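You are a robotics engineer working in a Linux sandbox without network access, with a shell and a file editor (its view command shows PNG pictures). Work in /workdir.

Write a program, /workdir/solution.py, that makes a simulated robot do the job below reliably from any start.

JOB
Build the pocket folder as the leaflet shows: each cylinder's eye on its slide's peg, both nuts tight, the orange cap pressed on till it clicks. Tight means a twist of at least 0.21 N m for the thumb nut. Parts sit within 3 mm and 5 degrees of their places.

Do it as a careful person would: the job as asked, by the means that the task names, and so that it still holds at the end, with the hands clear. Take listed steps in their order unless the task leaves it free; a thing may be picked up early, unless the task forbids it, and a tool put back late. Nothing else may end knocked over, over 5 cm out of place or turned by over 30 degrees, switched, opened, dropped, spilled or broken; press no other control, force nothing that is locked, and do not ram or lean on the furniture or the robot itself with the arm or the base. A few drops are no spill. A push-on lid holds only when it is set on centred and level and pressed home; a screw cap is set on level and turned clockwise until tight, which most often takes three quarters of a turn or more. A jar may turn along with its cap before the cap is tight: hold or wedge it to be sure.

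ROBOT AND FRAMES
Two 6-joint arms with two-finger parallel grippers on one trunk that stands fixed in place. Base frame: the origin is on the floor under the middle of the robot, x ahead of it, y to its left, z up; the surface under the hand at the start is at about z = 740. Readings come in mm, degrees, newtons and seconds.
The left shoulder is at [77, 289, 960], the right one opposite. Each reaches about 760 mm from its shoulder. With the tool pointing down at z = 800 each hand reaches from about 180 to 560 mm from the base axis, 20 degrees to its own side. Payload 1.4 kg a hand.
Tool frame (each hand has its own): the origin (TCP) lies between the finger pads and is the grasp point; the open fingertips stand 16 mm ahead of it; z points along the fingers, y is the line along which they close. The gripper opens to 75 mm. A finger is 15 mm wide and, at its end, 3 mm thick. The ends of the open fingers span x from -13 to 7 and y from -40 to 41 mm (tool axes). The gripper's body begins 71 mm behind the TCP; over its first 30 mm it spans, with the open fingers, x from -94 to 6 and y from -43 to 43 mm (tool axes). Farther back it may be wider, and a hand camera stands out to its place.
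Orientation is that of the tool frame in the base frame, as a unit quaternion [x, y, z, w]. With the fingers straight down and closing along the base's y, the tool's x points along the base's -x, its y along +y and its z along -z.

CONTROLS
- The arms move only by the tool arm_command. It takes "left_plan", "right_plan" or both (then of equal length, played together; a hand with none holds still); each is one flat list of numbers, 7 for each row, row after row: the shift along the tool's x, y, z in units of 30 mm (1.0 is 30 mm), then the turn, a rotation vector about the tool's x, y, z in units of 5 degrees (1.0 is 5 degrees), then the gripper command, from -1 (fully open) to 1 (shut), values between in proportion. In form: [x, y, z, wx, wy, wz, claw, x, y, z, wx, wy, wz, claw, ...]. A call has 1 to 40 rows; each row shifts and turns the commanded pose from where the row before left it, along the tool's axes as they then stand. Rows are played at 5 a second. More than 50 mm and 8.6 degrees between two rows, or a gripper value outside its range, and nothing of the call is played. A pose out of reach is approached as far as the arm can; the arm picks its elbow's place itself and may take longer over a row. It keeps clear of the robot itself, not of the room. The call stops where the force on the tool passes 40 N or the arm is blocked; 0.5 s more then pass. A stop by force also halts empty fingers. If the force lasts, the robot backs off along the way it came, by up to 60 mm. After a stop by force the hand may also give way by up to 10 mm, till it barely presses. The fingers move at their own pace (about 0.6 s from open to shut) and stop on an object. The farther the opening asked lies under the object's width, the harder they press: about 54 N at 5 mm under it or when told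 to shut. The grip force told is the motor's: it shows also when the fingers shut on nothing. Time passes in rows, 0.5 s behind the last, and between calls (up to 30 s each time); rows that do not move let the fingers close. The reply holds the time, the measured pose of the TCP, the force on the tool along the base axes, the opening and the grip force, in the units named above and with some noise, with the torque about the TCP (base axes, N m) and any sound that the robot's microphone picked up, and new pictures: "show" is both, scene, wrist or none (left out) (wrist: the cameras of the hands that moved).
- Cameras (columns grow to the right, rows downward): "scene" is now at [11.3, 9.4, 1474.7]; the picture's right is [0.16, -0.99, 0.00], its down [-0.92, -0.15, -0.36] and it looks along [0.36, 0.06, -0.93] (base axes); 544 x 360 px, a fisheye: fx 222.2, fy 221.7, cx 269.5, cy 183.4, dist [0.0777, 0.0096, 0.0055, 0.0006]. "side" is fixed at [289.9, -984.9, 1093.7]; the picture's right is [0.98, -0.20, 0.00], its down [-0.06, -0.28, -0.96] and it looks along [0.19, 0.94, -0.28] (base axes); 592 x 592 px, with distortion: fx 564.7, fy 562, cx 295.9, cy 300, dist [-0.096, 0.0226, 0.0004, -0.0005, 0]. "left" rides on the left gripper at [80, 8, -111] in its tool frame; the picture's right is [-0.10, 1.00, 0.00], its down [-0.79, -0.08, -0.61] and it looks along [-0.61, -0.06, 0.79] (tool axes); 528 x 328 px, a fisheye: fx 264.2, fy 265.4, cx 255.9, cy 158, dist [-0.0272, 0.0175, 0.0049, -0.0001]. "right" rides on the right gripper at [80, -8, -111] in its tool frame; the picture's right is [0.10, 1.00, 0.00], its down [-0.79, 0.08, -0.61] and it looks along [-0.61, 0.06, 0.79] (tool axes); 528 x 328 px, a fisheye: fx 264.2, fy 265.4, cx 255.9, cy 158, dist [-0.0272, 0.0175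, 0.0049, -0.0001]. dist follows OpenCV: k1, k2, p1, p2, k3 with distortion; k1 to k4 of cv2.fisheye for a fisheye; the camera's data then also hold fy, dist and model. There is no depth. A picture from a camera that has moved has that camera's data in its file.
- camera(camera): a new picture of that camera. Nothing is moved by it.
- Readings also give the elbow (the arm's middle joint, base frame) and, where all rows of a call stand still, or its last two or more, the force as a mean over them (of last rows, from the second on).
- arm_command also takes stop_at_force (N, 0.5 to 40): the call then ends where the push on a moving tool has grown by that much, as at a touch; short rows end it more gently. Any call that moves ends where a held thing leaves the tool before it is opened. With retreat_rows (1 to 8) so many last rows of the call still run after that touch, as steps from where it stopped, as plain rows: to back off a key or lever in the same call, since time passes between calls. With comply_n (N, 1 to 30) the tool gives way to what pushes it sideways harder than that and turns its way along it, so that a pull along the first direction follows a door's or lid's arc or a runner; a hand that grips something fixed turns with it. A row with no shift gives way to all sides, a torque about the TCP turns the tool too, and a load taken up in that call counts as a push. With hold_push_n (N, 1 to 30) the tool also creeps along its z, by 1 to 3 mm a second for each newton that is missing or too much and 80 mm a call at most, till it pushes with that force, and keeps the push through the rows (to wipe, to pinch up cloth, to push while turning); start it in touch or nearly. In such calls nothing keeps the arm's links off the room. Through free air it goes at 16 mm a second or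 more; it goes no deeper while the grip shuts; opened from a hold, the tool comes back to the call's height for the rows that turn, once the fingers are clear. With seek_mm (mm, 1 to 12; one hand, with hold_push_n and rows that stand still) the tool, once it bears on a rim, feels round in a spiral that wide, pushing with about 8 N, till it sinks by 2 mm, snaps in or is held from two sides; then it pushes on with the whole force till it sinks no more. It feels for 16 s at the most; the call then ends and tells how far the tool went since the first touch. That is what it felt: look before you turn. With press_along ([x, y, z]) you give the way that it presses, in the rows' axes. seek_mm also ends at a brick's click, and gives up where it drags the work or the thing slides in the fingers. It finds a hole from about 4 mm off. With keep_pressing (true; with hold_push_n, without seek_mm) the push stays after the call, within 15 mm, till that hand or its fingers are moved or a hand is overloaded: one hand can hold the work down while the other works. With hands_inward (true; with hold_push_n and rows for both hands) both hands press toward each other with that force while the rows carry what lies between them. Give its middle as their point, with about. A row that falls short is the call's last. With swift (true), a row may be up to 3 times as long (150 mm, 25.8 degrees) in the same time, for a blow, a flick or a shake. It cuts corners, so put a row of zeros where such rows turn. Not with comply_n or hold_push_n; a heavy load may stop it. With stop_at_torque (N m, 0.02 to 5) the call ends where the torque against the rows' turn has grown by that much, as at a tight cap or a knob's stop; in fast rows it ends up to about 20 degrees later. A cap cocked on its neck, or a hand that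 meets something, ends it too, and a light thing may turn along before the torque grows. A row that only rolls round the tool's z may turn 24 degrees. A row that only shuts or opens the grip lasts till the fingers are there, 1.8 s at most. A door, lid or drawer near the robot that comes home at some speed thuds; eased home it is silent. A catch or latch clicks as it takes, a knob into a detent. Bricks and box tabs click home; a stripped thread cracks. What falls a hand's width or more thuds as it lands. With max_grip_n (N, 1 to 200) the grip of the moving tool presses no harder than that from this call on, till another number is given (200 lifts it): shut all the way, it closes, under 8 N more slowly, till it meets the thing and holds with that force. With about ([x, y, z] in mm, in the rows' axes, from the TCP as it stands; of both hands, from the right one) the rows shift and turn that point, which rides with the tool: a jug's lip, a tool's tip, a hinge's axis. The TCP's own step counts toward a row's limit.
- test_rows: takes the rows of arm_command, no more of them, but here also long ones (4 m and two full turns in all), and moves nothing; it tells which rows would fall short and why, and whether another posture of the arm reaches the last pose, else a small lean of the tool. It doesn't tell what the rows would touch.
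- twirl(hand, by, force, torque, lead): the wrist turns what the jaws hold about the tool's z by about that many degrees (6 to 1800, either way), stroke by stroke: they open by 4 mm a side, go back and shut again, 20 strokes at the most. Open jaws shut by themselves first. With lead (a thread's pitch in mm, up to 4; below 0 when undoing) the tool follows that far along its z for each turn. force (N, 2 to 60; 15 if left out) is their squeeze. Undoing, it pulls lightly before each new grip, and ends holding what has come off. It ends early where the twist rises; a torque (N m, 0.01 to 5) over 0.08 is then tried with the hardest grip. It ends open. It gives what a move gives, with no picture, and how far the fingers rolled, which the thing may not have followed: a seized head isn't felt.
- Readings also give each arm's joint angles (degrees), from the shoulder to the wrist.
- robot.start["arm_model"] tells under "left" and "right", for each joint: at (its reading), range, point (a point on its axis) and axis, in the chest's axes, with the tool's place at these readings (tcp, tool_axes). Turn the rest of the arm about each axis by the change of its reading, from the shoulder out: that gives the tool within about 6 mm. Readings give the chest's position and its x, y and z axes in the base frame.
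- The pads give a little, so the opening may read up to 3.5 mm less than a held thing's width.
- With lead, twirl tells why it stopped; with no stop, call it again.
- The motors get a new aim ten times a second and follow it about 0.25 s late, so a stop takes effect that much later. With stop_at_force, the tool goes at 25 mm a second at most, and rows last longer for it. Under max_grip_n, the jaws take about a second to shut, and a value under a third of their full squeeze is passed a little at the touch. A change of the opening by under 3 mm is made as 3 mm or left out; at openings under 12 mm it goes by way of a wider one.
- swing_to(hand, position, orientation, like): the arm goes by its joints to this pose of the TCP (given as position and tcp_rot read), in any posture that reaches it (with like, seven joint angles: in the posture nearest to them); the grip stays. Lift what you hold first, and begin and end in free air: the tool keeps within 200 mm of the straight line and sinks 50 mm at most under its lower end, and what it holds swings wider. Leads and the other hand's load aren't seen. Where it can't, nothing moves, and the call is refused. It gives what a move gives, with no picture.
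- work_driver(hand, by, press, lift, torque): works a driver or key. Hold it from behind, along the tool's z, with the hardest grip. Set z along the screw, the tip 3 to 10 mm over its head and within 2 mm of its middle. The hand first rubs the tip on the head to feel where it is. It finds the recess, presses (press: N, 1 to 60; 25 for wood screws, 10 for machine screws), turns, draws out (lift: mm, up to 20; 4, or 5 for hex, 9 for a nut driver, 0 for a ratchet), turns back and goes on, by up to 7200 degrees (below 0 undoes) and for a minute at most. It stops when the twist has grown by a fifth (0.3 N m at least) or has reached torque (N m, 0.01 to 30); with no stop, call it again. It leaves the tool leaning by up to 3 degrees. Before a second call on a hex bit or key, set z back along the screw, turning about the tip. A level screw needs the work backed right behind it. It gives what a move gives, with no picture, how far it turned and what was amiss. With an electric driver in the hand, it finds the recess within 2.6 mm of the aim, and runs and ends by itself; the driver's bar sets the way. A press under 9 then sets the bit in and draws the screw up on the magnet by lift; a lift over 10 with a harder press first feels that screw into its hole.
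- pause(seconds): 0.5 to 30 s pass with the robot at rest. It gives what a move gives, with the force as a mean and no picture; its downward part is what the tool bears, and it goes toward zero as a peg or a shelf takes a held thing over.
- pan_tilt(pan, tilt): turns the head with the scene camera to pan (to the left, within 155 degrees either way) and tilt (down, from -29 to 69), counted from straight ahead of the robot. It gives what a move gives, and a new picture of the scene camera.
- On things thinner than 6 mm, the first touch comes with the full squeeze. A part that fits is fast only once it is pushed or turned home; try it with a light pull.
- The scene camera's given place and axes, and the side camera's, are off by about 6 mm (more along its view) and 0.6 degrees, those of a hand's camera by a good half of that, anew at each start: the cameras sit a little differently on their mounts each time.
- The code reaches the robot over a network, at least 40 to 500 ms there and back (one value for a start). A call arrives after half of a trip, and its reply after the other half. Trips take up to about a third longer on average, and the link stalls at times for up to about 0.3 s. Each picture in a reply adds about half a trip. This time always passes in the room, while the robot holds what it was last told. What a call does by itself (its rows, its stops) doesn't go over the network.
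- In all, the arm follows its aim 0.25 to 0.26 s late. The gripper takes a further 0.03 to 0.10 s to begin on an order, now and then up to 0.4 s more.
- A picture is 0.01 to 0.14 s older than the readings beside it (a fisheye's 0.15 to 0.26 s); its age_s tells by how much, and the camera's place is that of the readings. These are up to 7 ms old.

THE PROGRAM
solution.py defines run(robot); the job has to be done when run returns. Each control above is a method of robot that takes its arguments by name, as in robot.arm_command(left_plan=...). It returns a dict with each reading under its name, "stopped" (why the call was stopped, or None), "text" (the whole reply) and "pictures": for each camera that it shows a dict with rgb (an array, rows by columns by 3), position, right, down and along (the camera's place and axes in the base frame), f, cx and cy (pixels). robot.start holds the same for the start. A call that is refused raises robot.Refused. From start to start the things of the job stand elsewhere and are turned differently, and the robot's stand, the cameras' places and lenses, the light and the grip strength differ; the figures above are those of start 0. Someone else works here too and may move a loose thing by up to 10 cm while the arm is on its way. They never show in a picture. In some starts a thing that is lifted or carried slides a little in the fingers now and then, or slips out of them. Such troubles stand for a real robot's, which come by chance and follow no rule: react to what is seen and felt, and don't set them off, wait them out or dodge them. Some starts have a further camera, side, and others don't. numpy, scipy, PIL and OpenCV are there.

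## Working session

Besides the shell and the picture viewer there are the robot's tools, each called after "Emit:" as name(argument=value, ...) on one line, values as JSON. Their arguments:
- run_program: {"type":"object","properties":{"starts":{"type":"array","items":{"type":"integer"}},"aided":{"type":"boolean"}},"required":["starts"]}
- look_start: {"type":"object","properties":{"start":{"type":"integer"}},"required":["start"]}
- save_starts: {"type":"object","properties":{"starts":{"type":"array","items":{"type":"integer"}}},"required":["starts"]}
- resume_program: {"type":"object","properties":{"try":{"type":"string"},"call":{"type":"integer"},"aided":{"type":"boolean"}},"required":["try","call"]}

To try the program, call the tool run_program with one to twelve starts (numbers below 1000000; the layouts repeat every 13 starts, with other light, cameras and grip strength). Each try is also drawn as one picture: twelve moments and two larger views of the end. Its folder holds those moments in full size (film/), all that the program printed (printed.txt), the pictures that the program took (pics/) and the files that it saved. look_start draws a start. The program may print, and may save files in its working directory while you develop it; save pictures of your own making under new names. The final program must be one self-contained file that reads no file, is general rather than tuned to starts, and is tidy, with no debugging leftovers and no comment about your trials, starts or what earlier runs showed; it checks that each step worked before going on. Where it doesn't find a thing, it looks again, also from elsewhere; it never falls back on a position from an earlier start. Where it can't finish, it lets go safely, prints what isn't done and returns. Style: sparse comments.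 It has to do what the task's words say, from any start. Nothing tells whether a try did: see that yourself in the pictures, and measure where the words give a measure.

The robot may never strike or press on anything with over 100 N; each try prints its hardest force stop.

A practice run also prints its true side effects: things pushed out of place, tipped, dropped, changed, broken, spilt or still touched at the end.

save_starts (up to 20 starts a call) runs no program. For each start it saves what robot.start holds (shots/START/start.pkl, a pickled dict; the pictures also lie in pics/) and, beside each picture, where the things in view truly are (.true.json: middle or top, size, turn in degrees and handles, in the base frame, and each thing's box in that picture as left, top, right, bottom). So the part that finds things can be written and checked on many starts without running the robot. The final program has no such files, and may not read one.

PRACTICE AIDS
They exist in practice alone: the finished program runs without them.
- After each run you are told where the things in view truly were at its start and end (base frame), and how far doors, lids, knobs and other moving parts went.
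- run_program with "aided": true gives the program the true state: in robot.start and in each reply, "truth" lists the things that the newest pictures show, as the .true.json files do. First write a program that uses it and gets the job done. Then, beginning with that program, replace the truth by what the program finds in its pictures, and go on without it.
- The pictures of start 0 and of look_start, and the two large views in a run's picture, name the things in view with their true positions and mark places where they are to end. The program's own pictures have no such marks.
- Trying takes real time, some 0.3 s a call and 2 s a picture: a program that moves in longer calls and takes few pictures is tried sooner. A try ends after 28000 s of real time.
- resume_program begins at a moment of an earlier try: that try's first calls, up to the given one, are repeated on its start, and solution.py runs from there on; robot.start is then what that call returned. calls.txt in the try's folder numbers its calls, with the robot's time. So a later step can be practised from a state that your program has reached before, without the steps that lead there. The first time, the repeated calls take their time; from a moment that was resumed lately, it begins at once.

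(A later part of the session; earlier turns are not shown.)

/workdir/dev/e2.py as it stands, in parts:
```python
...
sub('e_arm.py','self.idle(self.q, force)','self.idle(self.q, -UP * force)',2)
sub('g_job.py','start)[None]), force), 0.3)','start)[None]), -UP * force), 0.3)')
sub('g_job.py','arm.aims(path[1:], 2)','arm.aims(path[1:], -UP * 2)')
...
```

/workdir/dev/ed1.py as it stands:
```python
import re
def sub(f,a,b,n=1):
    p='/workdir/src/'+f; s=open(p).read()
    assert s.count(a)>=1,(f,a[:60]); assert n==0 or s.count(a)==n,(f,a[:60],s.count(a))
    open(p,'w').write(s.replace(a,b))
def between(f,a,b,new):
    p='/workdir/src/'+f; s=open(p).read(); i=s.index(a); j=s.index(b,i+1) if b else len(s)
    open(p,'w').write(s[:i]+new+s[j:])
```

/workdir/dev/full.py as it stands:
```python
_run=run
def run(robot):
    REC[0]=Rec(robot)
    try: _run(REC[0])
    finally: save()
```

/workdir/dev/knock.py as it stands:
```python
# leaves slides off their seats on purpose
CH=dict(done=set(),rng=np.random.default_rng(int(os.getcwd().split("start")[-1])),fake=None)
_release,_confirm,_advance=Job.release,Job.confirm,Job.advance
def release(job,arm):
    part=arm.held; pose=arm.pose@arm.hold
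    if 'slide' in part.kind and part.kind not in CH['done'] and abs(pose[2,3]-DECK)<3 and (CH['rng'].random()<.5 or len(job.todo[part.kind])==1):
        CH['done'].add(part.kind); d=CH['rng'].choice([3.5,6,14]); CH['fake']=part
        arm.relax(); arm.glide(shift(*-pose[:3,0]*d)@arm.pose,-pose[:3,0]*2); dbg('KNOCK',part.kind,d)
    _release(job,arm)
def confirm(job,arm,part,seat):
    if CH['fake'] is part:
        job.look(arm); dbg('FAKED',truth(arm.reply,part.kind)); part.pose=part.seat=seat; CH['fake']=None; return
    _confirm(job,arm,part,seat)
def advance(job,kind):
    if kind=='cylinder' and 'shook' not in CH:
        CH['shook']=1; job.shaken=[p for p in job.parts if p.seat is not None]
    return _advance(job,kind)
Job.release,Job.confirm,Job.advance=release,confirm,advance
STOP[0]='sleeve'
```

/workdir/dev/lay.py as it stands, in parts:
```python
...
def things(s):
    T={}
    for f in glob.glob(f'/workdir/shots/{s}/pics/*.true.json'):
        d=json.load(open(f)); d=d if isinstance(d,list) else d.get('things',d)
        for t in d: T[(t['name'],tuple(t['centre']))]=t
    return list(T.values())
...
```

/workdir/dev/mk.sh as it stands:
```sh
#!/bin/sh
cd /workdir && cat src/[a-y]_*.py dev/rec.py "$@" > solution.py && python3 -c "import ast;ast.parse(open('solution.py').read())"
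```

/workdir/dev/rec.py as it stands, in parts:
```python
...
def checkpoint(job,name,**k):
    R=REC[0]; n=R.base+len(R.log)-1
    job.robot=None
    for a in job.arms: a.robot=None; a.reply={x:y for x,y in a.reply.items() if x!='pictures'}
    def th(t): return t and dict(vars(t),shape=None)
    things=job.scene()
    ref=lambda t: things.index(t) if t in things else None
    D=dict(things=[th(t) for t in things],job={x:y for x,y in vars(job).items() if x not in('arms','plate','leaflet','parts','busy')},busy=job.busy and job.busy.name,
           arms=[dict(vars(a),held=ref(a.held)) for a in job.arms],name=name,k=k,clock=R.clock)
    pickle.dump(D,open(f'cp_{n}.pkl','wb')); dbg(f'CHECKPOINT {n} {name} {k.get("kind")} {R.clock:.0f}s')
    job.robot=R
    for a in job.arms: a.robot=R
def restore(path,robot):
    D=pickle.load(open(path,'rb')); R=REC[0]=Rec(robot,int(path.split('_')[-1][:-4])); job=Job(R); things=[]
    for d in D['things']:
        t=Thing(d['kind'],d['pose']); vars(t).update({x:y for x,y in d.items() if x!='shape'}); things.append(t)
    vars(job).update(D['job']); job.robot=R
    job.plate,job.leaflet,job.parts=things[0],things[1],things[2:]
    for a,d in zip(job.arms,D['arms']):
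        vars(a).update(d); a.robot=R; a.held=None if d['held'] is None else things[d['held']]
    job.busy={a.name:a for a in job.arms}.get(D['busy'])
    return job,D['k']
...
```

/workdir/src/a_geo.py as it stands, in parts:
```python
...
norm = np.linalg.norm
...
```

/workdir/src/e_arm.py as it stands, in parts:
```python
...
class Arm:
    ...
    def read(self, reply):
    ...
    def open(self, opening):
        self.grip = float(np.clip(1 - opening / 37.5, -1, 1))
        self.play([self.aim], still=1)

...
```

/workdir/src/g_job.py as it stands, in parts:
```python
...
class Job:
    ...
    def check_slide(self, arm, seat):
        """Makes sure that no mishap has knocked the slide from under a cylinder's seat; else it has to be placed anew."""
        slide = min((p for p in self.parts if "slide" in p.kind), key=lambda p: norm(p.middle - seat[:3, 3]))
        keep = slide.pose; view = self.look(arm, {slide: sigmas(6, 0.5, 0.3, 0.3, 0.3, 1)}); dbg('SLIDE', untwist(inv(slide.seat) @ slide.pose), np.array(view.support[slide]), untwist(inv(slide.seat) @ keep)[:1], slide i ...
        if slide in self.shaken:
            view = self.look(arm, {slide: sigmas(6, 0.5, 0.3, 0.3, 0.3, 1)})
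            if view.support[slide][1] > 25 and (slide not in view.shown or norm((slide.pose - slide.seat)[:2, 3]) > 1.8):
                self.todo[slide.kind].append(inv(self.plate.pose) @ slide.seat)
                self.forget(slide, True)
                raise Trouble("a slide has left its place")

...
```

Emit:
run_program(starts=[47,48,49,51], aided=true)

```text
start 47: the program crashed; ended at 456 s after 276 calls; force stops 0; side effects: none; picture: runs/035_start47/film.png
truly, at the start (base frame, mm): pocket template middle [296.0, 203.0, 750.0], turned -147.0 degrees; long folding slide middle [612.0, 328.0, 752.0], turned -175.0 degrees; air cylinder middle [364.0, -217.0, 757.0], turned -151.0 degrees; long folding slide middle [624.0, 218.0, 752.0], turned 82.0 degrees; air cylinder middle [255.0, -172.0, 757.0], turned -60.0 degrees; short folding slide middle [405.0, 488.0, 752.0], turned -116.0 degrees; air cylinder middle [714.0, -348.0, 757.0], turned 133.0 degrees; short folding slide middle [498.0, 255.0, 752.0], turned -125.0 degrees; air cylinder middle [474.0, -401.0, 757.0], turned 115.0 degrees; bridge bar middle [242.0, -385.0, 745.0], turned -159.0 degrees; spacer sleeve middle [528.0, -480.0, 751.0], turned 39.0 degrees; spacer sleeve middle [460.0, -241.0, 751.0], turned 62.0 degrees; thumb nut middle [510.0, -292.0, 747.0], turned 50.0 degrees; thumb nut middle [618.0, -402.0, 747.0], turned 154.0 degrees; size coding cap middle [302.0, -299.0, 752.0], turned 2.0 degrees
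truly, at the end (base frame, mm): pocket template middle [455.0, -19.0, 762.0], turned -90.0 degrees; long folding slide middle [441.0, -110.0, 764.0], turned -90.0 degrees; air cylinder middle [364.0, -217.0, 757.0], turned -151.0 degrees; long folding slide middle [441.0, 70.0, 764.0], turned 90.0 degrees; air cylinder middle [255.0, -172.0, 757.0], turned -60.0 degrees; short folding slide middle [534.0, 23.0, 764.0], turned 26.0 degrees; air cylinder middle [714.0, -348.0, 757.0], turned 133.0 degrees; short folding slide middle [536.0, -63.0, 764.0], turned -25.0 degrees; air cylinder middle [441.0, -158.0, 769.0], turned -90.0 degrees; bridge bar middle [242.0, -385.0, 745.0], turned -159.0 degrees; spacer sleeve middle [528.0, -480.0, 751.0], turned 39.0 degrees; spacer sleeve middle [460.0, -241.0, 751.0], turned 62.0 degrees; thumb nut middle [510.0, -292.0, 747.0], turned 50.0 degrees; thumb nut middle [618.0, -402.0, 747.0], turned 154.0 degrees; size coding cap middle [302.0, -299.0, 752.0], turned 2.0 degrees; leaflet middle [774.0, -44.0, 873.0], turned -89.0 degrees
Stopped: Can't pickle <class '<run_path>.Thing'>: import of module '<run_path>' failed. Not done: 3 x cylinder, 2 x sleeve, 1 x bar, 2 x nut, 1 x cap, tightening the nuts.
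Traceback (most recent call last):
  File "solution.py", line 863, in call
    self.read(getattr(self.robot, control)(**options))
              ~~~~~~~^^^^^^^^^^^^^^^^^^^^^
AttributeError: 'NoneType' object has no attribute 'arm_command'

During handling of the above exception, another exception occurred:

Traceback (most recent call last):
  File "solution.py", line 2028, in run
    try: _run(REC[0])
         ~~~~^^^^^^^^
  File "solution.py", line 1954, in run
    job.withdraw()
    ~~~~~~~~~~~~^^
  File "solution.py", line 1938, in withdraw
    self.recover()
    ~~~~~~~~~~~~^^
  File "solution.py", line 1638, in recover
    arm.let_go(arm.opening + (12 if arm.grip == 1 else 0))
    ~~~~~~~~~~^^^^^^^^^^^^^^^^^^^^^^^^^^^^^^^^^^^^^^^^^^^^
  File "solution.py", line 994, in let_go
    self.relax()
    ~~~~~~~~~~^^
  File "solution.py", line 983, in relax
    self.play([self.idle(self.q)])
    ~~~~~~~~~^^^^^^^^^^^^^^^^^^^^^
  File "solution.py", line 885, in play
    reply = self.call("arm_command", **{self.name + "_plan": rows[first:first + 40].ravel().tolist()}, **options)
  File "solution.py", line 864, in call
    except self.robot.Refused as refusal:
           ^^^^^^^^^^^^^^^^^^
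AttributeError: 'NoneType' object has no attribute 'Refused'

start 48: the program crashed; ended at 417 s after 257 calls; force stops 0; side effects: none; picture: runs/035_start48/film.png
truly, at the start (base frame, mm): pocket template middle [370.0, 267.0, 750.0], turned 85.0 degrees; long folding slide middle [377.0, 393.0, 752.0], turned 100.0 degrees; air cylinder middle [254.0, 54.0, 757.0], turned 165.0 degrees; long folding slide middle [737.0, 272.0, 752.0], turned -86.0 degrees; air cylinder middle [421.0, -271.0, 757.0], turned -113.0 degrees; short folding slide middle [510.0, 403.0, 752.0], turned 160.0 degrees; air cylinder middle [300.0, -43.0, 757.0], turned 49.0 degrees; short folding slide middle [608.0, 270.0, 752.0], turned -109.0 degrees; air cylinder middle [628.0, -300.0, 757.0], turned -100.0 degrees; bridge bar middle [541.0, -514.0, 745.0], turned 54.0 degrees; spacer sleeve middle [334.0, -428.0, 751.0], turned 149.0 degrees; spacer sleeve middle [282.0, -136.0, 751.0], turned 40.0 degrees; thumb nut middle [357.0, -373.0, 747.0], turned 130.0 degrees; thumb nut middle [678.0, -413.0, 747.0], turned -165.0 degrees; size coding cap middle [657.0, -55.0, 752.0], turned 48.0 degrees
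truly, at the end (base frame, mm): pocket template middle [456.0, -20.0, 762.0], turned -90.0 degrees; long folding slide middle [441.0, 68.0, 764.0], turned 90.0 degrees; air cylinder middle [254.0, 54.0, 757.0], turned 165.0 degrees; long folding slide middle [441.0, -111.0, 764.0], turned -90.0 degrees; air cylinder middle [441.0, -158.0, 769.0], turned -89.0 degrees; short folding slide middle [536.0, 24.0, 764.0], turned 25.0 degrees; air cylinder middle [300.0, -43.0, 757.0], turned 49.0 degrees; short folding slide middle [534.0, -63.0, 764.0], turned -26.0 degrees; air cylinder middle [628.0, -300.0, 757.0], turned -100.0 degrees; bridge bar middle [541.0, -514.0, 745.0], turned 54.0 degrees; spacer sleeve middle [334.0, -428.0, 751.0], turned 149.0 degrees; spacer sleeve middle [282.0, -136.0, 751.0], turned 40.0 degrees; thumb nut middle [357.0, -373.0, 747.0], turned 130.0 degrees; thumb nut middle [678.0, -413.0, 747.0], turned -165.0 degrees; size coding cap middle [657.0, -55.0, 752.0], turned 48.0 degrees; leaflet middle [788.0, -22.0, 873.0], turned -91.0 degrees
Stopped: Can't pickle <class '<run_path>.Thing'>: import of module '<run_path>' failed. Not done: 3 x cylinder, 2 x sleeve, 1 x bar, 2 x nut, 1 x cap, tightening the nuts.
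Traceback (most recent call last):
  File "solution.py", line 863, in call
    self.read(getattr(self.robot, control)(**options))
              ~~~~~~~^^^^^^^^^^^^^^^^^^^^^
AttributeError: 'NoneType' object has no attribute 'arm_command'

During handling of the above exception, another exception occurred:

Traceback (most recent call last):
  File "solution.py", line 2028, in run
    try: _run(REC[0])
         ~~~~^^^^^^^^
  File "solution.py", line 1954, in run
    job.withdraw()
    ~~~~~~~~~~~~^^
  File "solution.py", line 1938, in withdraw
    self.recover()
    ~~~~~~~~~~~~^^
  File "solution.py", line 1638, in recover
    arm.let_go(arm.opening + (12 if arm.grip == 1 else 0))
    ~~~~~~~~~~^^^^^^^^^^^^^^^^^^^^^^^^^^^^^^^^^^^^^^^^^^^^
  File "solution.py", line 994, in let_go
    self.relax()
    ~~~~~~~~~~^^
  File "solution.py", line 983, in relax
    self.play([self.idle(self.q)])
    ~~~~~~~~~^^^^^^^^^^^^^^^^^^^^^
  File "solution.py", line 885, in play
    reply = self.call("arm_command", **{self.name + "_plan": rows[first:first + 40].ravel().tolist()}, **options)
  File "solution.py", line 864, in call
    except self.robot.Refused as refusal:
           ^^^^^^^^^^^^^^^^^^
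AttributeError: 'NoneType' object has no attribute 'Refused'

start 49: the program crashed; ended at 508 s after 258 calls; force stops 0; side effects: none; picture: runs/035_start49/film.png
truly, at the start (base frame, mm): pocket template middle [308.0, 208.0, 750.0], turned -167.0 degrees; long folding slide middle [482.0, 298.0, 752.0], turned -5.0 degrees; air cylinder middle [506.0, -268.0, 757.0], turned -106.0 degrees; long folding slide middle [713.0, 388.0, 752.0], turned 163.0 degrees; air cylinder middle [480.0, -362.0, 757.0], turned 148.0 degrees; short folding slide middle [508.0, 409.0, 752.0], turned -105.0 degrees; air cylinder middle [285.0, -118.0, 757.0], turned -80.0 degrees; short folding slide middle [349.0, 38.0, 752.0], turned 111.0 degrees; air cylinder middle [677.0, -259.0, 757.0], turned -180.0 degrees; bridge bar middle [521.0, -526.0, 745.0], turned -51.0 degrees; spacer sleeve middle [349.0, -347.0, 751.0], turned 37.0 degrees; spacer sleeve middle [331.0, -25.0, 751.0], turned 62.0 degrees; thumb nut middle [786.0, -234.0, 747.0], turned -145.0 degrees; thumb nut middle [581.0, -389.0, 747.0], turned 62.0 degrees; size coding cap middle [779.0, -296.0, 752.0], turned -67.0 degrees
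truly, at the end (base frame, mm): pocket template middle [506.0, -21.0, 762.0], turned -90.0 degrees; long folding slide middle [491.0, 68.0, 764.0], turned 90.0 degrees; air cylinder middle [506.0, -268.0, 757.0], turned -106.0 degrees; long folding slide middle [491.0, -110.0, 764.0], turned -90.0 degrees; air cylinder middle [491.0, -158.0, 769.0], turned -90.0 degrees; short folding slide middle [586.0, -64.0, 764.0], turned -25.0 degrees; air cylinder middle [285.0, -118.0, 757.0], turned -80.0 degrees; short folding slide middle [583.0, 23.0, 764.0], turned 26.0 degrees; air cylinder middle [677.0, -259.0, 757.0], turned -180.0 degrees; bridge bar middle [521.0, -526.0, 745.0], turned -51.0 degrees; spacer sleeve middle [349.0, -347.0, 751.0], turned 37.0 degrees; spacer sleeve middle [331.0, -25.0, 751.0], turned 62.0 degrees; thumb nut middle [786.0, -234.0, 747.0], turned -145.0 degrees; thumb nut middle [581.0, -389.0, 747.0], turned 62.0 degrees; size coding cap middle [779.0, -296.0, 752.0], turned -67.0 degrees; leaflet middle [844.0, 27.0, 873.0], turned -91.0 degrees
Stopped: Can't pickle <class '<run_path>.Thing'>: import of module '<run_path>' failed. Not done: 3 x cylinder, 2 x sleeve, 1 x bar, 2 x nut, 1 x cap, tightening the nuts.
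Traceback (most recent call last):
  File "solution.py", line 863, in call
    self.read(getattr(self.robot, control)(**options))
              ~~~~~~~^^^^^^^^^^^^^^^^^^^^^
AttributeError: 'NoneType' object has no attribute 'arm_command'

During handling of the above exception, another exception occurred:

Traceback (most recent call last):
  File "solution.py", line 2028, in run
    try: _run(REC[0])
         ~~~~^^^^^^^^
  File "solution.py", line 1954, in run
    job.withdraw()
    ~~~~~~~~~~~~^^
  File "solution.py", line 1938, in withdraw
    self.recover()
    ~~~~~~~~~~~~^^
  File "solution.py", line 1638, in recover
    arm.let_go(arm.opening + (12 if arm.grip == 1 else 0))
    ~~~~~~~~~~^^^^^^^^^^^^^^^^^^^^^^^^^^^^^^^^^^^^^^^^^^^^
  File "solution.py", line 994, in let_go
    self.relax()
    ~~~~~~~~~~^^
  File "solution.py", line 983, in relax
    self.play([self.idle(self.q)])
    ~~~~~~~~~^^^^^^^^^^^^^^^^^^^^^
  File "solution.py", line 885, in play
    reply = self.call("arm_command", **{self.name + "_plan": rows[first:first + 40].ravel().tolist()}, **options)
  File "solution.py", line 864, in call
    except self.robot.Refused as refusal:
           ^^^^^^^^^^^^^^^^^^
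AttributeError: 'NoneType' object has no attribute 'Refused'

start 51: the program crashed; ended at 502 s after 280 calls; force stops 0; side effects: none; picture: runs/035_start51/film.png
truly, at the start (base frame, mm): pocket template middle [301.0, 109.0, 750.0], turned -89.0 degrees; long folding slide middle [565.0, 325.0, 752.0], turned -37.0 degrees; air cylinder middle [362.0, -2.0, 757.0], turned 161.0 degrees; long folding slide middle [746.0, 391.0, 752.0], turned -105.0 degrees; air cylinder middle [270.0, -130.0, 757.0], turned 117.0 degrees; short folding slide middle [441.0, 404.0, 752.0], turned -171.0 degrees; air cylinder middle [587.0, -271.0, 757.0], turned -120.0 degrees; short folding slide middle [644.0, 190.0, 752.0], turned -19.0 degrees; air cylinder middle [363.0, -136.0, 757.0], turned -104.0 degrees; bridge bar middle [534.0, -423.0, 745.0], turned -3.0 degrees; spacer sleeve middle [611.0, -365.0, 751.0], turned 158.0 degrees; thumb nut middle [323.0, -284.0, 747.0], turned 33.0 degrees; thumb nut middle [496.0, -248.0, 747.0], turned -122.0 degrees; size coding cap middle [570.0, -371.0, 752.0], turned 0.0 degrees
truly, at the end (base frame, mm): pocket template middle [506.0, -21.0, 762.0], turned -90.0 degrees; long folding slide middle [491.0, -111.0, 764.0], turned -90.0 degrees; air cylinder middle [491.0, -158.0, 769.0], turned -89.0 degrees; long folding slide middle [491.0, 68.0, 764.0], turned 90.0 degrees; air cylinder middle [270.0, -130.0, 757.0], turned 117.0 degrees; short folding slide middle [585.0, 23.0, 764.0], turned 26.0 degrees; air cylinder middle [587.0, -271.0, 757.0], turned -120.0 degrees; short folding slide middle [586.0, -64.0, 764.0], turned -25.0 degrees; air cylinder middle [363.0, -136.0, 757.0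], turned -104.0 degrees; bridge bar middle [534.0, -423.0, 745.0], turned -3.0 degrees; spacer sleeve middle [611.0, -365.0, 751.0], turned 158.0 degrees; spacer sleeve middle [786.0, -264.0, 751.0], turned 125.0 degrees; thumb nut middle [323.0, -284.0, 747.0], turned 33.0 degrees; thumb nut middle [496.0, -248.0, 747.0], turned -122.0 degrees; size coding cap middle [570.0, -371.0, 752.0], turned 0.0 degrees; leaflet middle [821.0, -5.0, 873.0], turned -88.0 degrees
Stopped: Can't pickle <class '<run_path>.Thing'>: import of module '<run_path>' failed. Not done: 3 x cylinder, 2 x sleeve, 1 x bar, 2 x nut, 1 x cap, tightening the nuts.
Traceback (most recent call last):
  File "solution.py", line 863, in call
    self.read(getattr(self.robot, control)(**options))
              ~~~~~~~^^^^^^^^^^^^^^^^^^^^^
AttributeError: 'NoneType' object has no attribute 'arm_command'

During handling of the above exception, another exception occurred:

Traceback (most recent call last):
  File "solution.py", line 2028, in run
    try: _run(REC[0])
         ~~~~^^^^^^^^
  File "solution.py", line 1954, in run
    job.withdraw()
    ~~~~~~~~~~~~^^
  File "solution.py", line 1938, in withdraw
    self.recover()
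    ~~~~~~~~~~~~^^
  File "solution.py", line 1638, in recover
    arm.let_go(arm.opening + (12 if arm.grip == 1 else 0))
    ~~~~~~~~~~^^^^^^^^^^^^^^^^^^^^^^^^^^^^^^^^^^^^^^^^^^^^
  File "solution.py", line 994, in let_go
    self.relax()
    ~~~~~~~~~~^^
  File "solution.py", line 983, in relax
    self.play([self.idle(self.q)])
    ~~~~~~~~~^^^^^^^^^^^^^^^^^^^^^
  File "solution.py", line 885, in play
    reply = self.call("arm_command", **{self.name + "_plan": rows[first:first + 40].ravel().tolist()}, **options)
  File "solution.py", line 864, in call
    except self.robot.Refused as refusal:
           ^^^^^^^^^^^^^^^^^^
AttributeError: 'NoneType' object has no attribute 'Refused'
```

```bash
cd /workdir; python3 - <<'E'
s=open('dev/rec.py').read()
s=s.replace("job={x:y for x,y in vars(job).items() if x not in(","job={x:[ref(t) for t in y if t in things] if x in('shaken','tight') else y for x,y in vars(job).items() if x not in(")
s=s.replace("    job.plate,job.leaflet,job.parts=things[0],things[1],things[2:]\n","    job.plate,job.leaflet,job.parts=things[0],things[1],things[2:]\n    job.shaken=[things[i] for i in job.shaken]; job.tight=[things[i] for i in job.tight or []]\n")
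open('dev/rec.py','w').write(s)
E
grep -h "SLIDE\|KNOCK\|FAKED" runs/035*/dbg.txt; dev/mk.sh dev/knock.py dev/full.py
```

```text
KNOCK long slide 6.0
FAKED [(441, -108, 764, -90, 0)]
KNOCK short slide 6.0
FAKED [(534, 23, 764, 26, 0)]
SLIDE [-2.3   0.5  -0.   -0.03  0.07  0.03] [ 0.76 24.19] [-0.] True [(441, -108, 764, -90, 0)]
KNOCK long slide 6.0
FAKED [(441, 68, 764, 90, 0)]
KNOCK short slide 6.0
FAKED [(534, -63, 764, -26, 0)]
SLIDE [ 0.5   0.31  0.75 -0.08  0.82 -0.49] [ 0.64 19.81] [0.61] True [(441, -111, 764, -90, 0)]
KNOCK long slide 14.0
FAKED [(491, 68, 764, 90, 0)]
KNOCK short slide 6.0
FAKED [(583, 23, 764, 26, 0)]
SLIDE [-0.49  0.14 -0.12 -0.   -0.03 -0.5 ] [ 0.69 21.66] [0.02] True [(491, -110, 764, -90, 0)]
KNOCK long slide 6.0
FAKED [(491, 68, 764, 90, 0)]
KNOCK short slide 3.5
FAKED [(585, 23, 764, 26, 0)]
SLIDE [ 0.51 -0.76  0.21  0.3   0.71  0.4 ] [ 0.77 20.  ] [0.62] True [(491, -111, 764, -90, 0)]
```

Emit:
run_program(starts=[48,49], aided=true)

```text
start 48: the program ran to its end; ended at 786 s after 479 calls; force stops 0; side effects: none; picture: runs/036_start48/film.png
truly, at the start (base frame, mm): pocket template middle [370.0, 267.0, 750.0], turned 85.0 degrees; long folding slide middle [377.0, 393.0, 752.0], turned 100.0 degrees; air cylinder middle [254.0, 54.0, 757.0], turned 165.0 degrees; long folding slide middle [737.0, 272.0, 752.0], turned -86.0 degrees; air cylinder middle [421.0, -271.0, 757.0], turned -113.0 degrees; short folding slide middle [510.0, 403.0, 752.0], turned 160.0 degrees; air cylinder middle [300.0, -43.0, 757.0], turned 49.0 degrees; short folding slide middle [608.0, 270.0, 752.0], turned -109.0 degrees; air cylinder middle [628.0, -300.0, 757.0], turned -100.0 degrees; bridge bar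 middle [541.0, -514.0, 745.0], turned 54.0 degrees; spacer sleeve middle [334.0, -428.0, 751.0], turned 149.0 degrees; spacer sleeve middle [282.0, -136.0, 751.0], turned 40.0 degrees; thumb nut middle [357.0, -373.0, 747.0], turned 130.0 degrees; thumb nut middle [678.0, -413.0, 747.0], turned -165.0 degrees; size coding cap middle [657.0, -55.0, 752.0], turned 48.0 degrees
truly, at the end (base frame, mm): pocket template middle [455.0, -20.0, 762.0], turned -90.0 degrees; long folding slide middle [441.0, 70.0, 764.0], turned 90.0 degrees; air cylinder middle [579.0, -84.0, 769.0], turned -26.0 degrees; long folding slide middle [441.0, -111.0, 764.0], turned -89.0 degrees; air cylinder middle [441.0, -158.0, 769.0], turned -89.0 degrees; short folding slide middle [536.0, 24.0, 764.0], turned 26.0 degrees; air cylinder middle [441.0, 117.0, 769.0], turned 90.0 degrees; short folding slide middle [536.0, -63.0, 764.0], turned -25.0 degrees; air cylinder middle [578.0, 45.0, 769.0], turned 25.0 degrees; bridge bar middle [541.0, -514.0, 745.0], turned 54.0 degrees; spacer sleeve middle [334.0, -428.0, 751.0], turned 149.0 degrees; spacer sleeve middle [282.0, -136.0, 751.0], turned 40.0 degrees; thumb nut middle [357.0, -373.0, 747.0], turned 130.0 degrees; thumb nut middle [678.0, -413.0, 747.0], turned -165.0 degrees; size coding cap middle [657.0, -55.0, 752.0], turned 48.0 degrees
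Trying again: a slide has left its place.
The pocket folder is built.

start 49: the program ran to its end; ended at 777 s after 389 calls; force stops 0; side effects: none; picture: runs/036_start49/film.png
truly, at the start (base frame, mm): pocket template middle [308.0, 208.0, 750.0], turned -167.0 degrees; long folding slide middle [482.0, 298.0, 752.0], turned -5.0 degrees; air cylinder middle [506.0, -268.0, 757.0], turned -106.0 degrees; long folding slide middle [713.0, 388.0, 752.0], turned 163.0 degrees; air cylinder middle [480.0, -362.0, 757.0], turned 148.0 degrees; short folding slide middle [508.0, 409.0, 752.0], turned -105.0 degrees; air cylinder middle [285.0, -118.0, 757.0], turned -80.0 degrees; short folding slide middle [349.0, 38.0, 752.0], turned 111.0 degrees; air cylinder middle [677.0, -259.0, 757.0], turned -180.0 degrees; bridge bar middle [521.0, -526.0, 745.0], turned -51.0 degrees; spacer sleeve middle [349.0, -347.0, 751.0], turned 37.0 degrees; spacer sleeve middle [331.0, -25.0, 751.0], turned 62.0 degrees; thumb nut middle [786.0, -234.0, 747.0], turned -145.0 degrees; thumb nut middle [581.0, -389.0, 747.0], turned 62.0 degrees; size coding cap middle [779.0, -296.0, 752.0], turned -67.0 degrees
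truly, at the end (base frame, mm): pocket template middle [506.0, -21.0, 762.0], turned -90.0 degrees; long folding slide middle [491.0, 70.0, 764.0], turned 90.0 degrees; air cylinder middle [628.0, -84.0, 769.0], turned -24.0 degrees; long folding slide middle [491.0, -111.0, 764.0], turned -90.0 degrees; air cylinder middle [491.0, -158.0, 769.0], turned -90.0 degrees; short folding slide middle [586.0, -64.0, 764.0], turned -26.0 degrees; air cylinder middle [491.0, 117.0, 769.0], turned 90.0 degrees; short folding slide middle [585.0, 24.0, 764.0], turned 26.0 degrees; air cylinder middle [628.0, 45.0, 769.0], turned 26.0 degrees; bridge bar middle [521.0, -526.0, 745.0], turned -51.0 degrees; spacer sleeve middle [349.0, -347.0, 751.0], turned 37.0 degrees; spacer sleeve middle [331.0, -25.0, 751.0], turned 62.0 degrees; thumb nut middle [786.0, -234.0, 747.0], turned -145.0 degrees; thumb nut middle [581.0, -389.0, 747.0], turned 62.0 degrees; size coding cap middle [779.0, -296.0, 752.0], turned -67.0 degrees
The pocket folder is built.
```

```bash
cd /workdir; for s in 48 49; do echo == $s; grep -h "SLIDE\|KNOCK\|FAKED\|Trying\|SEATED\| touch" runs/036_start$s/dbg.txt | awk '/SLIDE/{f=1} f||/KNOCK|FAKED/' | cut -c1-150; done
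```

```text
== 48
KNOCK long slide 6.0
FAKED [(441, 69, 764, 90, 0)]
KNOCK short slide 6.0
FAKED [(533, -63, 764, -26, 0)]
SLIDE [-0.35 -0.22  0.56  0.02  0.41 -0.02] [ 0.73 18.61] [0.61] True [(441, -111, 764, -89, 0)]
 touch 0j [-0.05  0.23  0.16 -0.5   0.04  0.28] [-3.0, -2.4, 7.5]
SEATED cylinder True True [ 0.23  0.23  0.4   0.03 -0.04  0.35] [(441, -158, 769, -89, 0)]
SLIDE [-1.65  0.49  0.01 -0.04 -0.02 -0.14] [ 0.83 17.02] [-0.] True [(441, 69, 764, 90, 0)]
 touch -0j [ 0.14  0.36 10.07 -0.   -0.19 -0.04] [-1.7, 0.1, 7.4]
 touch -0j [-0.5  -0.05  0.13  0.11 -0.07 -0.04] [-3.7, 1.8, 6.7]
SEATED cylinder True True [-0.14  0.05  0.29 -0.58 -0.31 -0.05] [(441, 117, 769, 90, 0)]
SLIDE [-2.36 -0.74  0.08 -0.04 -0.18 -0.1 ] [ 0.82 52.  ] [0.] True [(533, -63, 764, -26, 0)]
Trying again: a slide has left its place.
 touch 0j [-1.84 -1.39  1.58 -0.65  1.12  0.19] [-0.6, -0.3, 5.4]
 touch 0j [ 0.31 -0.27  1.06 -0.4   1.21  0.39] [-1.4, 0.0, 5.5]
SEATED short slide True True [ 0.17 -0.    0.66  0.12  0.13  0.4 ] [(536, -63, 764, -25, 0)]
SLIDE [-0.19 -0.24  0.66  0.02 -0.01  0.9 ] [ 0.84 52.  ] [0.17] False [(536, -63, 764, -25, 0)]
 touch 0j [-0.38  0.14  1.19 -0.12  0.52 -0.12] [-3.2, -1.1, 5.9]
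SEATED cylinder True True [ 0.37  0.03  0.5  -0.13 -0.17  0.04] [(579, -84, 769, -26, 0)]
SLIDE [-0.34 -0.35  0.68 -0.08  0.33 -0.46] [ 0.71 59.13] [0.31] True [(536, 24, 764, 26, 0)]
 touch 0j [-0.76 -0.38  0.6  -0.04  0.23 -0.49] [-2.6, -1.7, 5.6]
SEATED cylinder True True [ 0.39  0.02  0.58  0.1  -0.38 -0.52] [(578, 45, 769, 25, 0)]
== 49
KNOCK long slide 14.0
FAKED [(491, 68, 764, 90, 0)]
KNOCK short slide 6.0
FAKED [(583, 23, 764, 26, 0)]
SLIDE [ 1.05 -0.89 -0.04  0.09 -0.01  0.27] [ 0.82 19.96] [0.34] True [(491, -111, 764, -90, 0)]
 touch (-0+0j) [ 0.23  0.08  0.63 -0.04  0.09  0.01] [0.6, 0.1, 6.9]
SEATED cylinder True True [ 0.52 -0.13  0.77 -0.16 -0.3   0.02] [(491, -158, 769, -90, 0)]
SLIDE [-1.54 -0.87 -0.06  0.2  -0.01 -0.38] [ 0.8  51.97] [-0.] True [(491, 68, 764, 90, 0)]
 touch (-0+0j) [ 0.15 -0.14 10.54  0.21  0.26 -0.15] [-3.2, 0.6, 5.5]
 touch (-0+0j) [-0.24 -0.39  0.64  0.29  0.24  0.23] [-4.3, 2.3, 6.3]
SEATED cylinder True True [-0.52 -0.8   0.7  -0.06 -0.02  0.12] [(491, 117, 769, 90, 0)]
SLIDE [ 0.69 -1.1   0.71  0.05  0.03  0.01] [  0.9  102.08] [0.4] True [(586, -64, 764, -25, 0)]
 touch 0j [ 0.55 -0.1   0.62  0.23  0.1   0.03] [-4.6, -1.2, 6.4]
SEATED cylinder True True [ 0.39  0.33  0.3   0.46 -0.09  0.35] [(628, -84, 769, -24, 0)]
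SLIDE [-1.48  0.29 -0.07  0.05 -0.06 -0.14] [ 0.83 47.87] [0.] True [(583, 23, 764, 26, 0)]
 touch 0j [-0.46 -0.01  0.5   0.13  0.17  0.04] [-6.8, -5.3, 7.8]
SEATED cylinder True True [-0.58 -0.17  0.84  0.26 -0.05 -0.23] [(628, 45, 769, 26, 0)]
```

```bash
cd /workdir/dev; python3 - <<'E'
from ed1 import *
sub('g_job.py','view.support[slide][1] > 25 and (slide not in view.shown or norm((slide.pose - slide.seat)[:2, 3]) > 1.8)','view.support[slide][1] > 14 and (slide not in view.shown or norm((slide.pose - slide.seat)[:2, 3]) > 2)')
import re
p='/workdir/src/g_job.py'; s=open(p).read(); s=re.sub(r"        keep = slide.pose; view = .*#D\n","",s); open(p,'w').write(s)
E
./final.sh /tmp/f.py; cd /workdir; wc -l /tmp/f.py; awk 'length>132{print FNR": "length": "$0}' /tmp/f.py | cut -c1-220; python3 -m pyflakes /tmp/f.py 2>&1 | head; grep -n "#" /tmp/f.py | cut -c1-170
```

```text
1922 /tmp/f.py
306: 137:     line = np.array([(-44, 2.6, -23.5), (-29, 0.95, -10), (-3, -0.15, 16), (7, 0.25, 16), (7, 2.8, 16), (7, 7.5, -10.9), (7, 20.5, -42)])
471: 136:             edges = cv2.Canny((size * np.cos(angle)).astype(np.int16), (size * np.sin(angle)).astype(np.int16), 30, 50, L2gradient=True)
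687: 143:     face &= ~grown(np.any([view.silhouette(t, ("", "black", "brass") if t.kind in ("plate", "template") else None) for t in known], axis=0), 4)
707: 134:             peaks = (overlaps >= np.roll(overlaps, 1)) & (overlaps >= np.roll(overlaps, -1)) & (overlaps > (0.35 if fallen else 0.45))
851: 133:         """Goes by the joints to a pose. This makes the commanded pose known again: it drifts, and a stop of either arm resets it."""
1041: 137:        for kind, heights, width, length in (("sleeve", (7, 14.5), 18, 21.5), ("nut", (6, 9.3), 27.2, 14.8), ("cap", (7, 15), 19.6, 24))},
1073: 147:     rows = rows[[all(clearance(Thing("hand", pinch(*row[:5]), hand_shape(1.0, row[5] + gap)), part, 4.0) > 2 for gap in (14, 26)) for row in rows]]
1082: 145:     rows = [(G, width) for G, width in rows if all(clearance(Thing("hand", G, hand_shape(1.0, width + gap)), part, 4.0) > 2 for gap in (14, 26))]
1093: 145:     return G[keep], widths[keep], ((leans / 40) ** 2 + (slants * 6) ** 2 + norm(carry(G, PAD[None])[:, 0] - part.shape.middle, axis=1) / 8)[keep]
1234: 145:         needs = np.minimum(19, np.minimum(rooms[0] + norm(places - places[0], axis=1) / 8, rooms[1] + norm(places - places[-1], axis=1) / 8) - 3)
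1341: 150:             rivals = [p for p in self.parts if clearance(new, [p], 3.0) < (-4.5 if new.propped and (p.seat is not None or p.kind != new.kind) else 1)]
1346: 146:             if part.quality <= 0.2 or any(p is not part and p.quality >= part.quality and norm(p.middle - part.middle) < 8 for p in self.loose()):
1430: 136:                 if part.askew and rooms[key] < np.inf and hand_room(arm, T, widths[i] + 14, [part.at(poses[k])], (5, 10, 16), -2) < 1.5:
1538: 137:         if not self.still_there(arm, part, part.pose) or hand_room(arm, part.pose @ grasp, width + gap, self.scene(part), (0, 15)) < 0.6:
1589: 143:         arm.let_go(next((arm.width + gap for gap in (22, 15) if hand_room(arm, arm.pose, arm.width + gap, scene, (0, 15)) > 3), arm.width + 9))
1732: 134:                     options.append((arm, stroke, 320 / half + (lean / 20) ** 2 + reach_cost(arm, nut.pose @ stroke, 0, 36).max() / 2))
1818: 133:             seat = seat @ planar(CYLINDER_HOLE + x / 3, 0, 0, np.degrees(y / (CYLINDER_EYE - CYLINDER_HOLE))) @ shift(-CYLINDER_HOLE)
1828: 133:         cost, hand, goal, direct, part = min(plans, key=lambda plan: plan[0] - 100 * (level_at(self.plate, plan[-1].middle) == DECK))
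python3.13: No module named pyflakes
29:# ---------------------------------------------------------------- geometry
114:# ---------------------------------------------------------------- shapes
281:# A finger's sections from its tip back: z, least x, inner y, outer y.
335:# How else a part may lie after a fall: its turn, the regrasps to stand it up, and how far off it may be set down so.
376:# ---------------------------------------------------------------- pictures
570:# ---------------------------------------------------------------- finding things
743:# ---------------------------------------------------------------- arms
752:    # Filter state: joint offsets, sag, backlash, local joint error, base error, tool error, local shift.
756:    # Friction holds a joint while its aim lies within BAND of it. WAY is the direction in which it arrives.
1019:# ---------------------------------------------------------------- grasps and routes
1022:# Where to pinch: x, y, height of the fingertips' lowest corner, headings, width, cost.
1033:# Where to pinch a tumbled part from any side: a point, the line along which the fingers close, width.
1240:# ---------------------------------------------------------------- the job
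1243:# The leaflet's steps: the seats on the plate, the height over them at which a part meets its pins, and where on the part.
1254:# How high over its seat a part stops until it is turned or pressed home.
1257:# Where to aim, in turn, when a part that looks lined up stands on its pin: along the line of sight, and across it.
1259:# Views over the table: azimuth and distance from the shoulder, height, lean, roll.
1298:    # ------------------------------------------------------------ seeing
1400:    # ------------------------------------------------------------ moving
1534:        # Opened wider than 60 mm, a finger would catch the edge of a slide's blade.
1628:    # ------------------------------------------------------------ fitting
1663:        # A slide's blade is aimed clear of the rails' ends; if it lands on the template, it is pushed back off that.
1664:        # Other parts are aimed short by as much as the hand creeps ahead on its way down.
1722:    # ------------------------------------------------------------ nuts
1810:    # ------------------------------------------------------------ the steps
```

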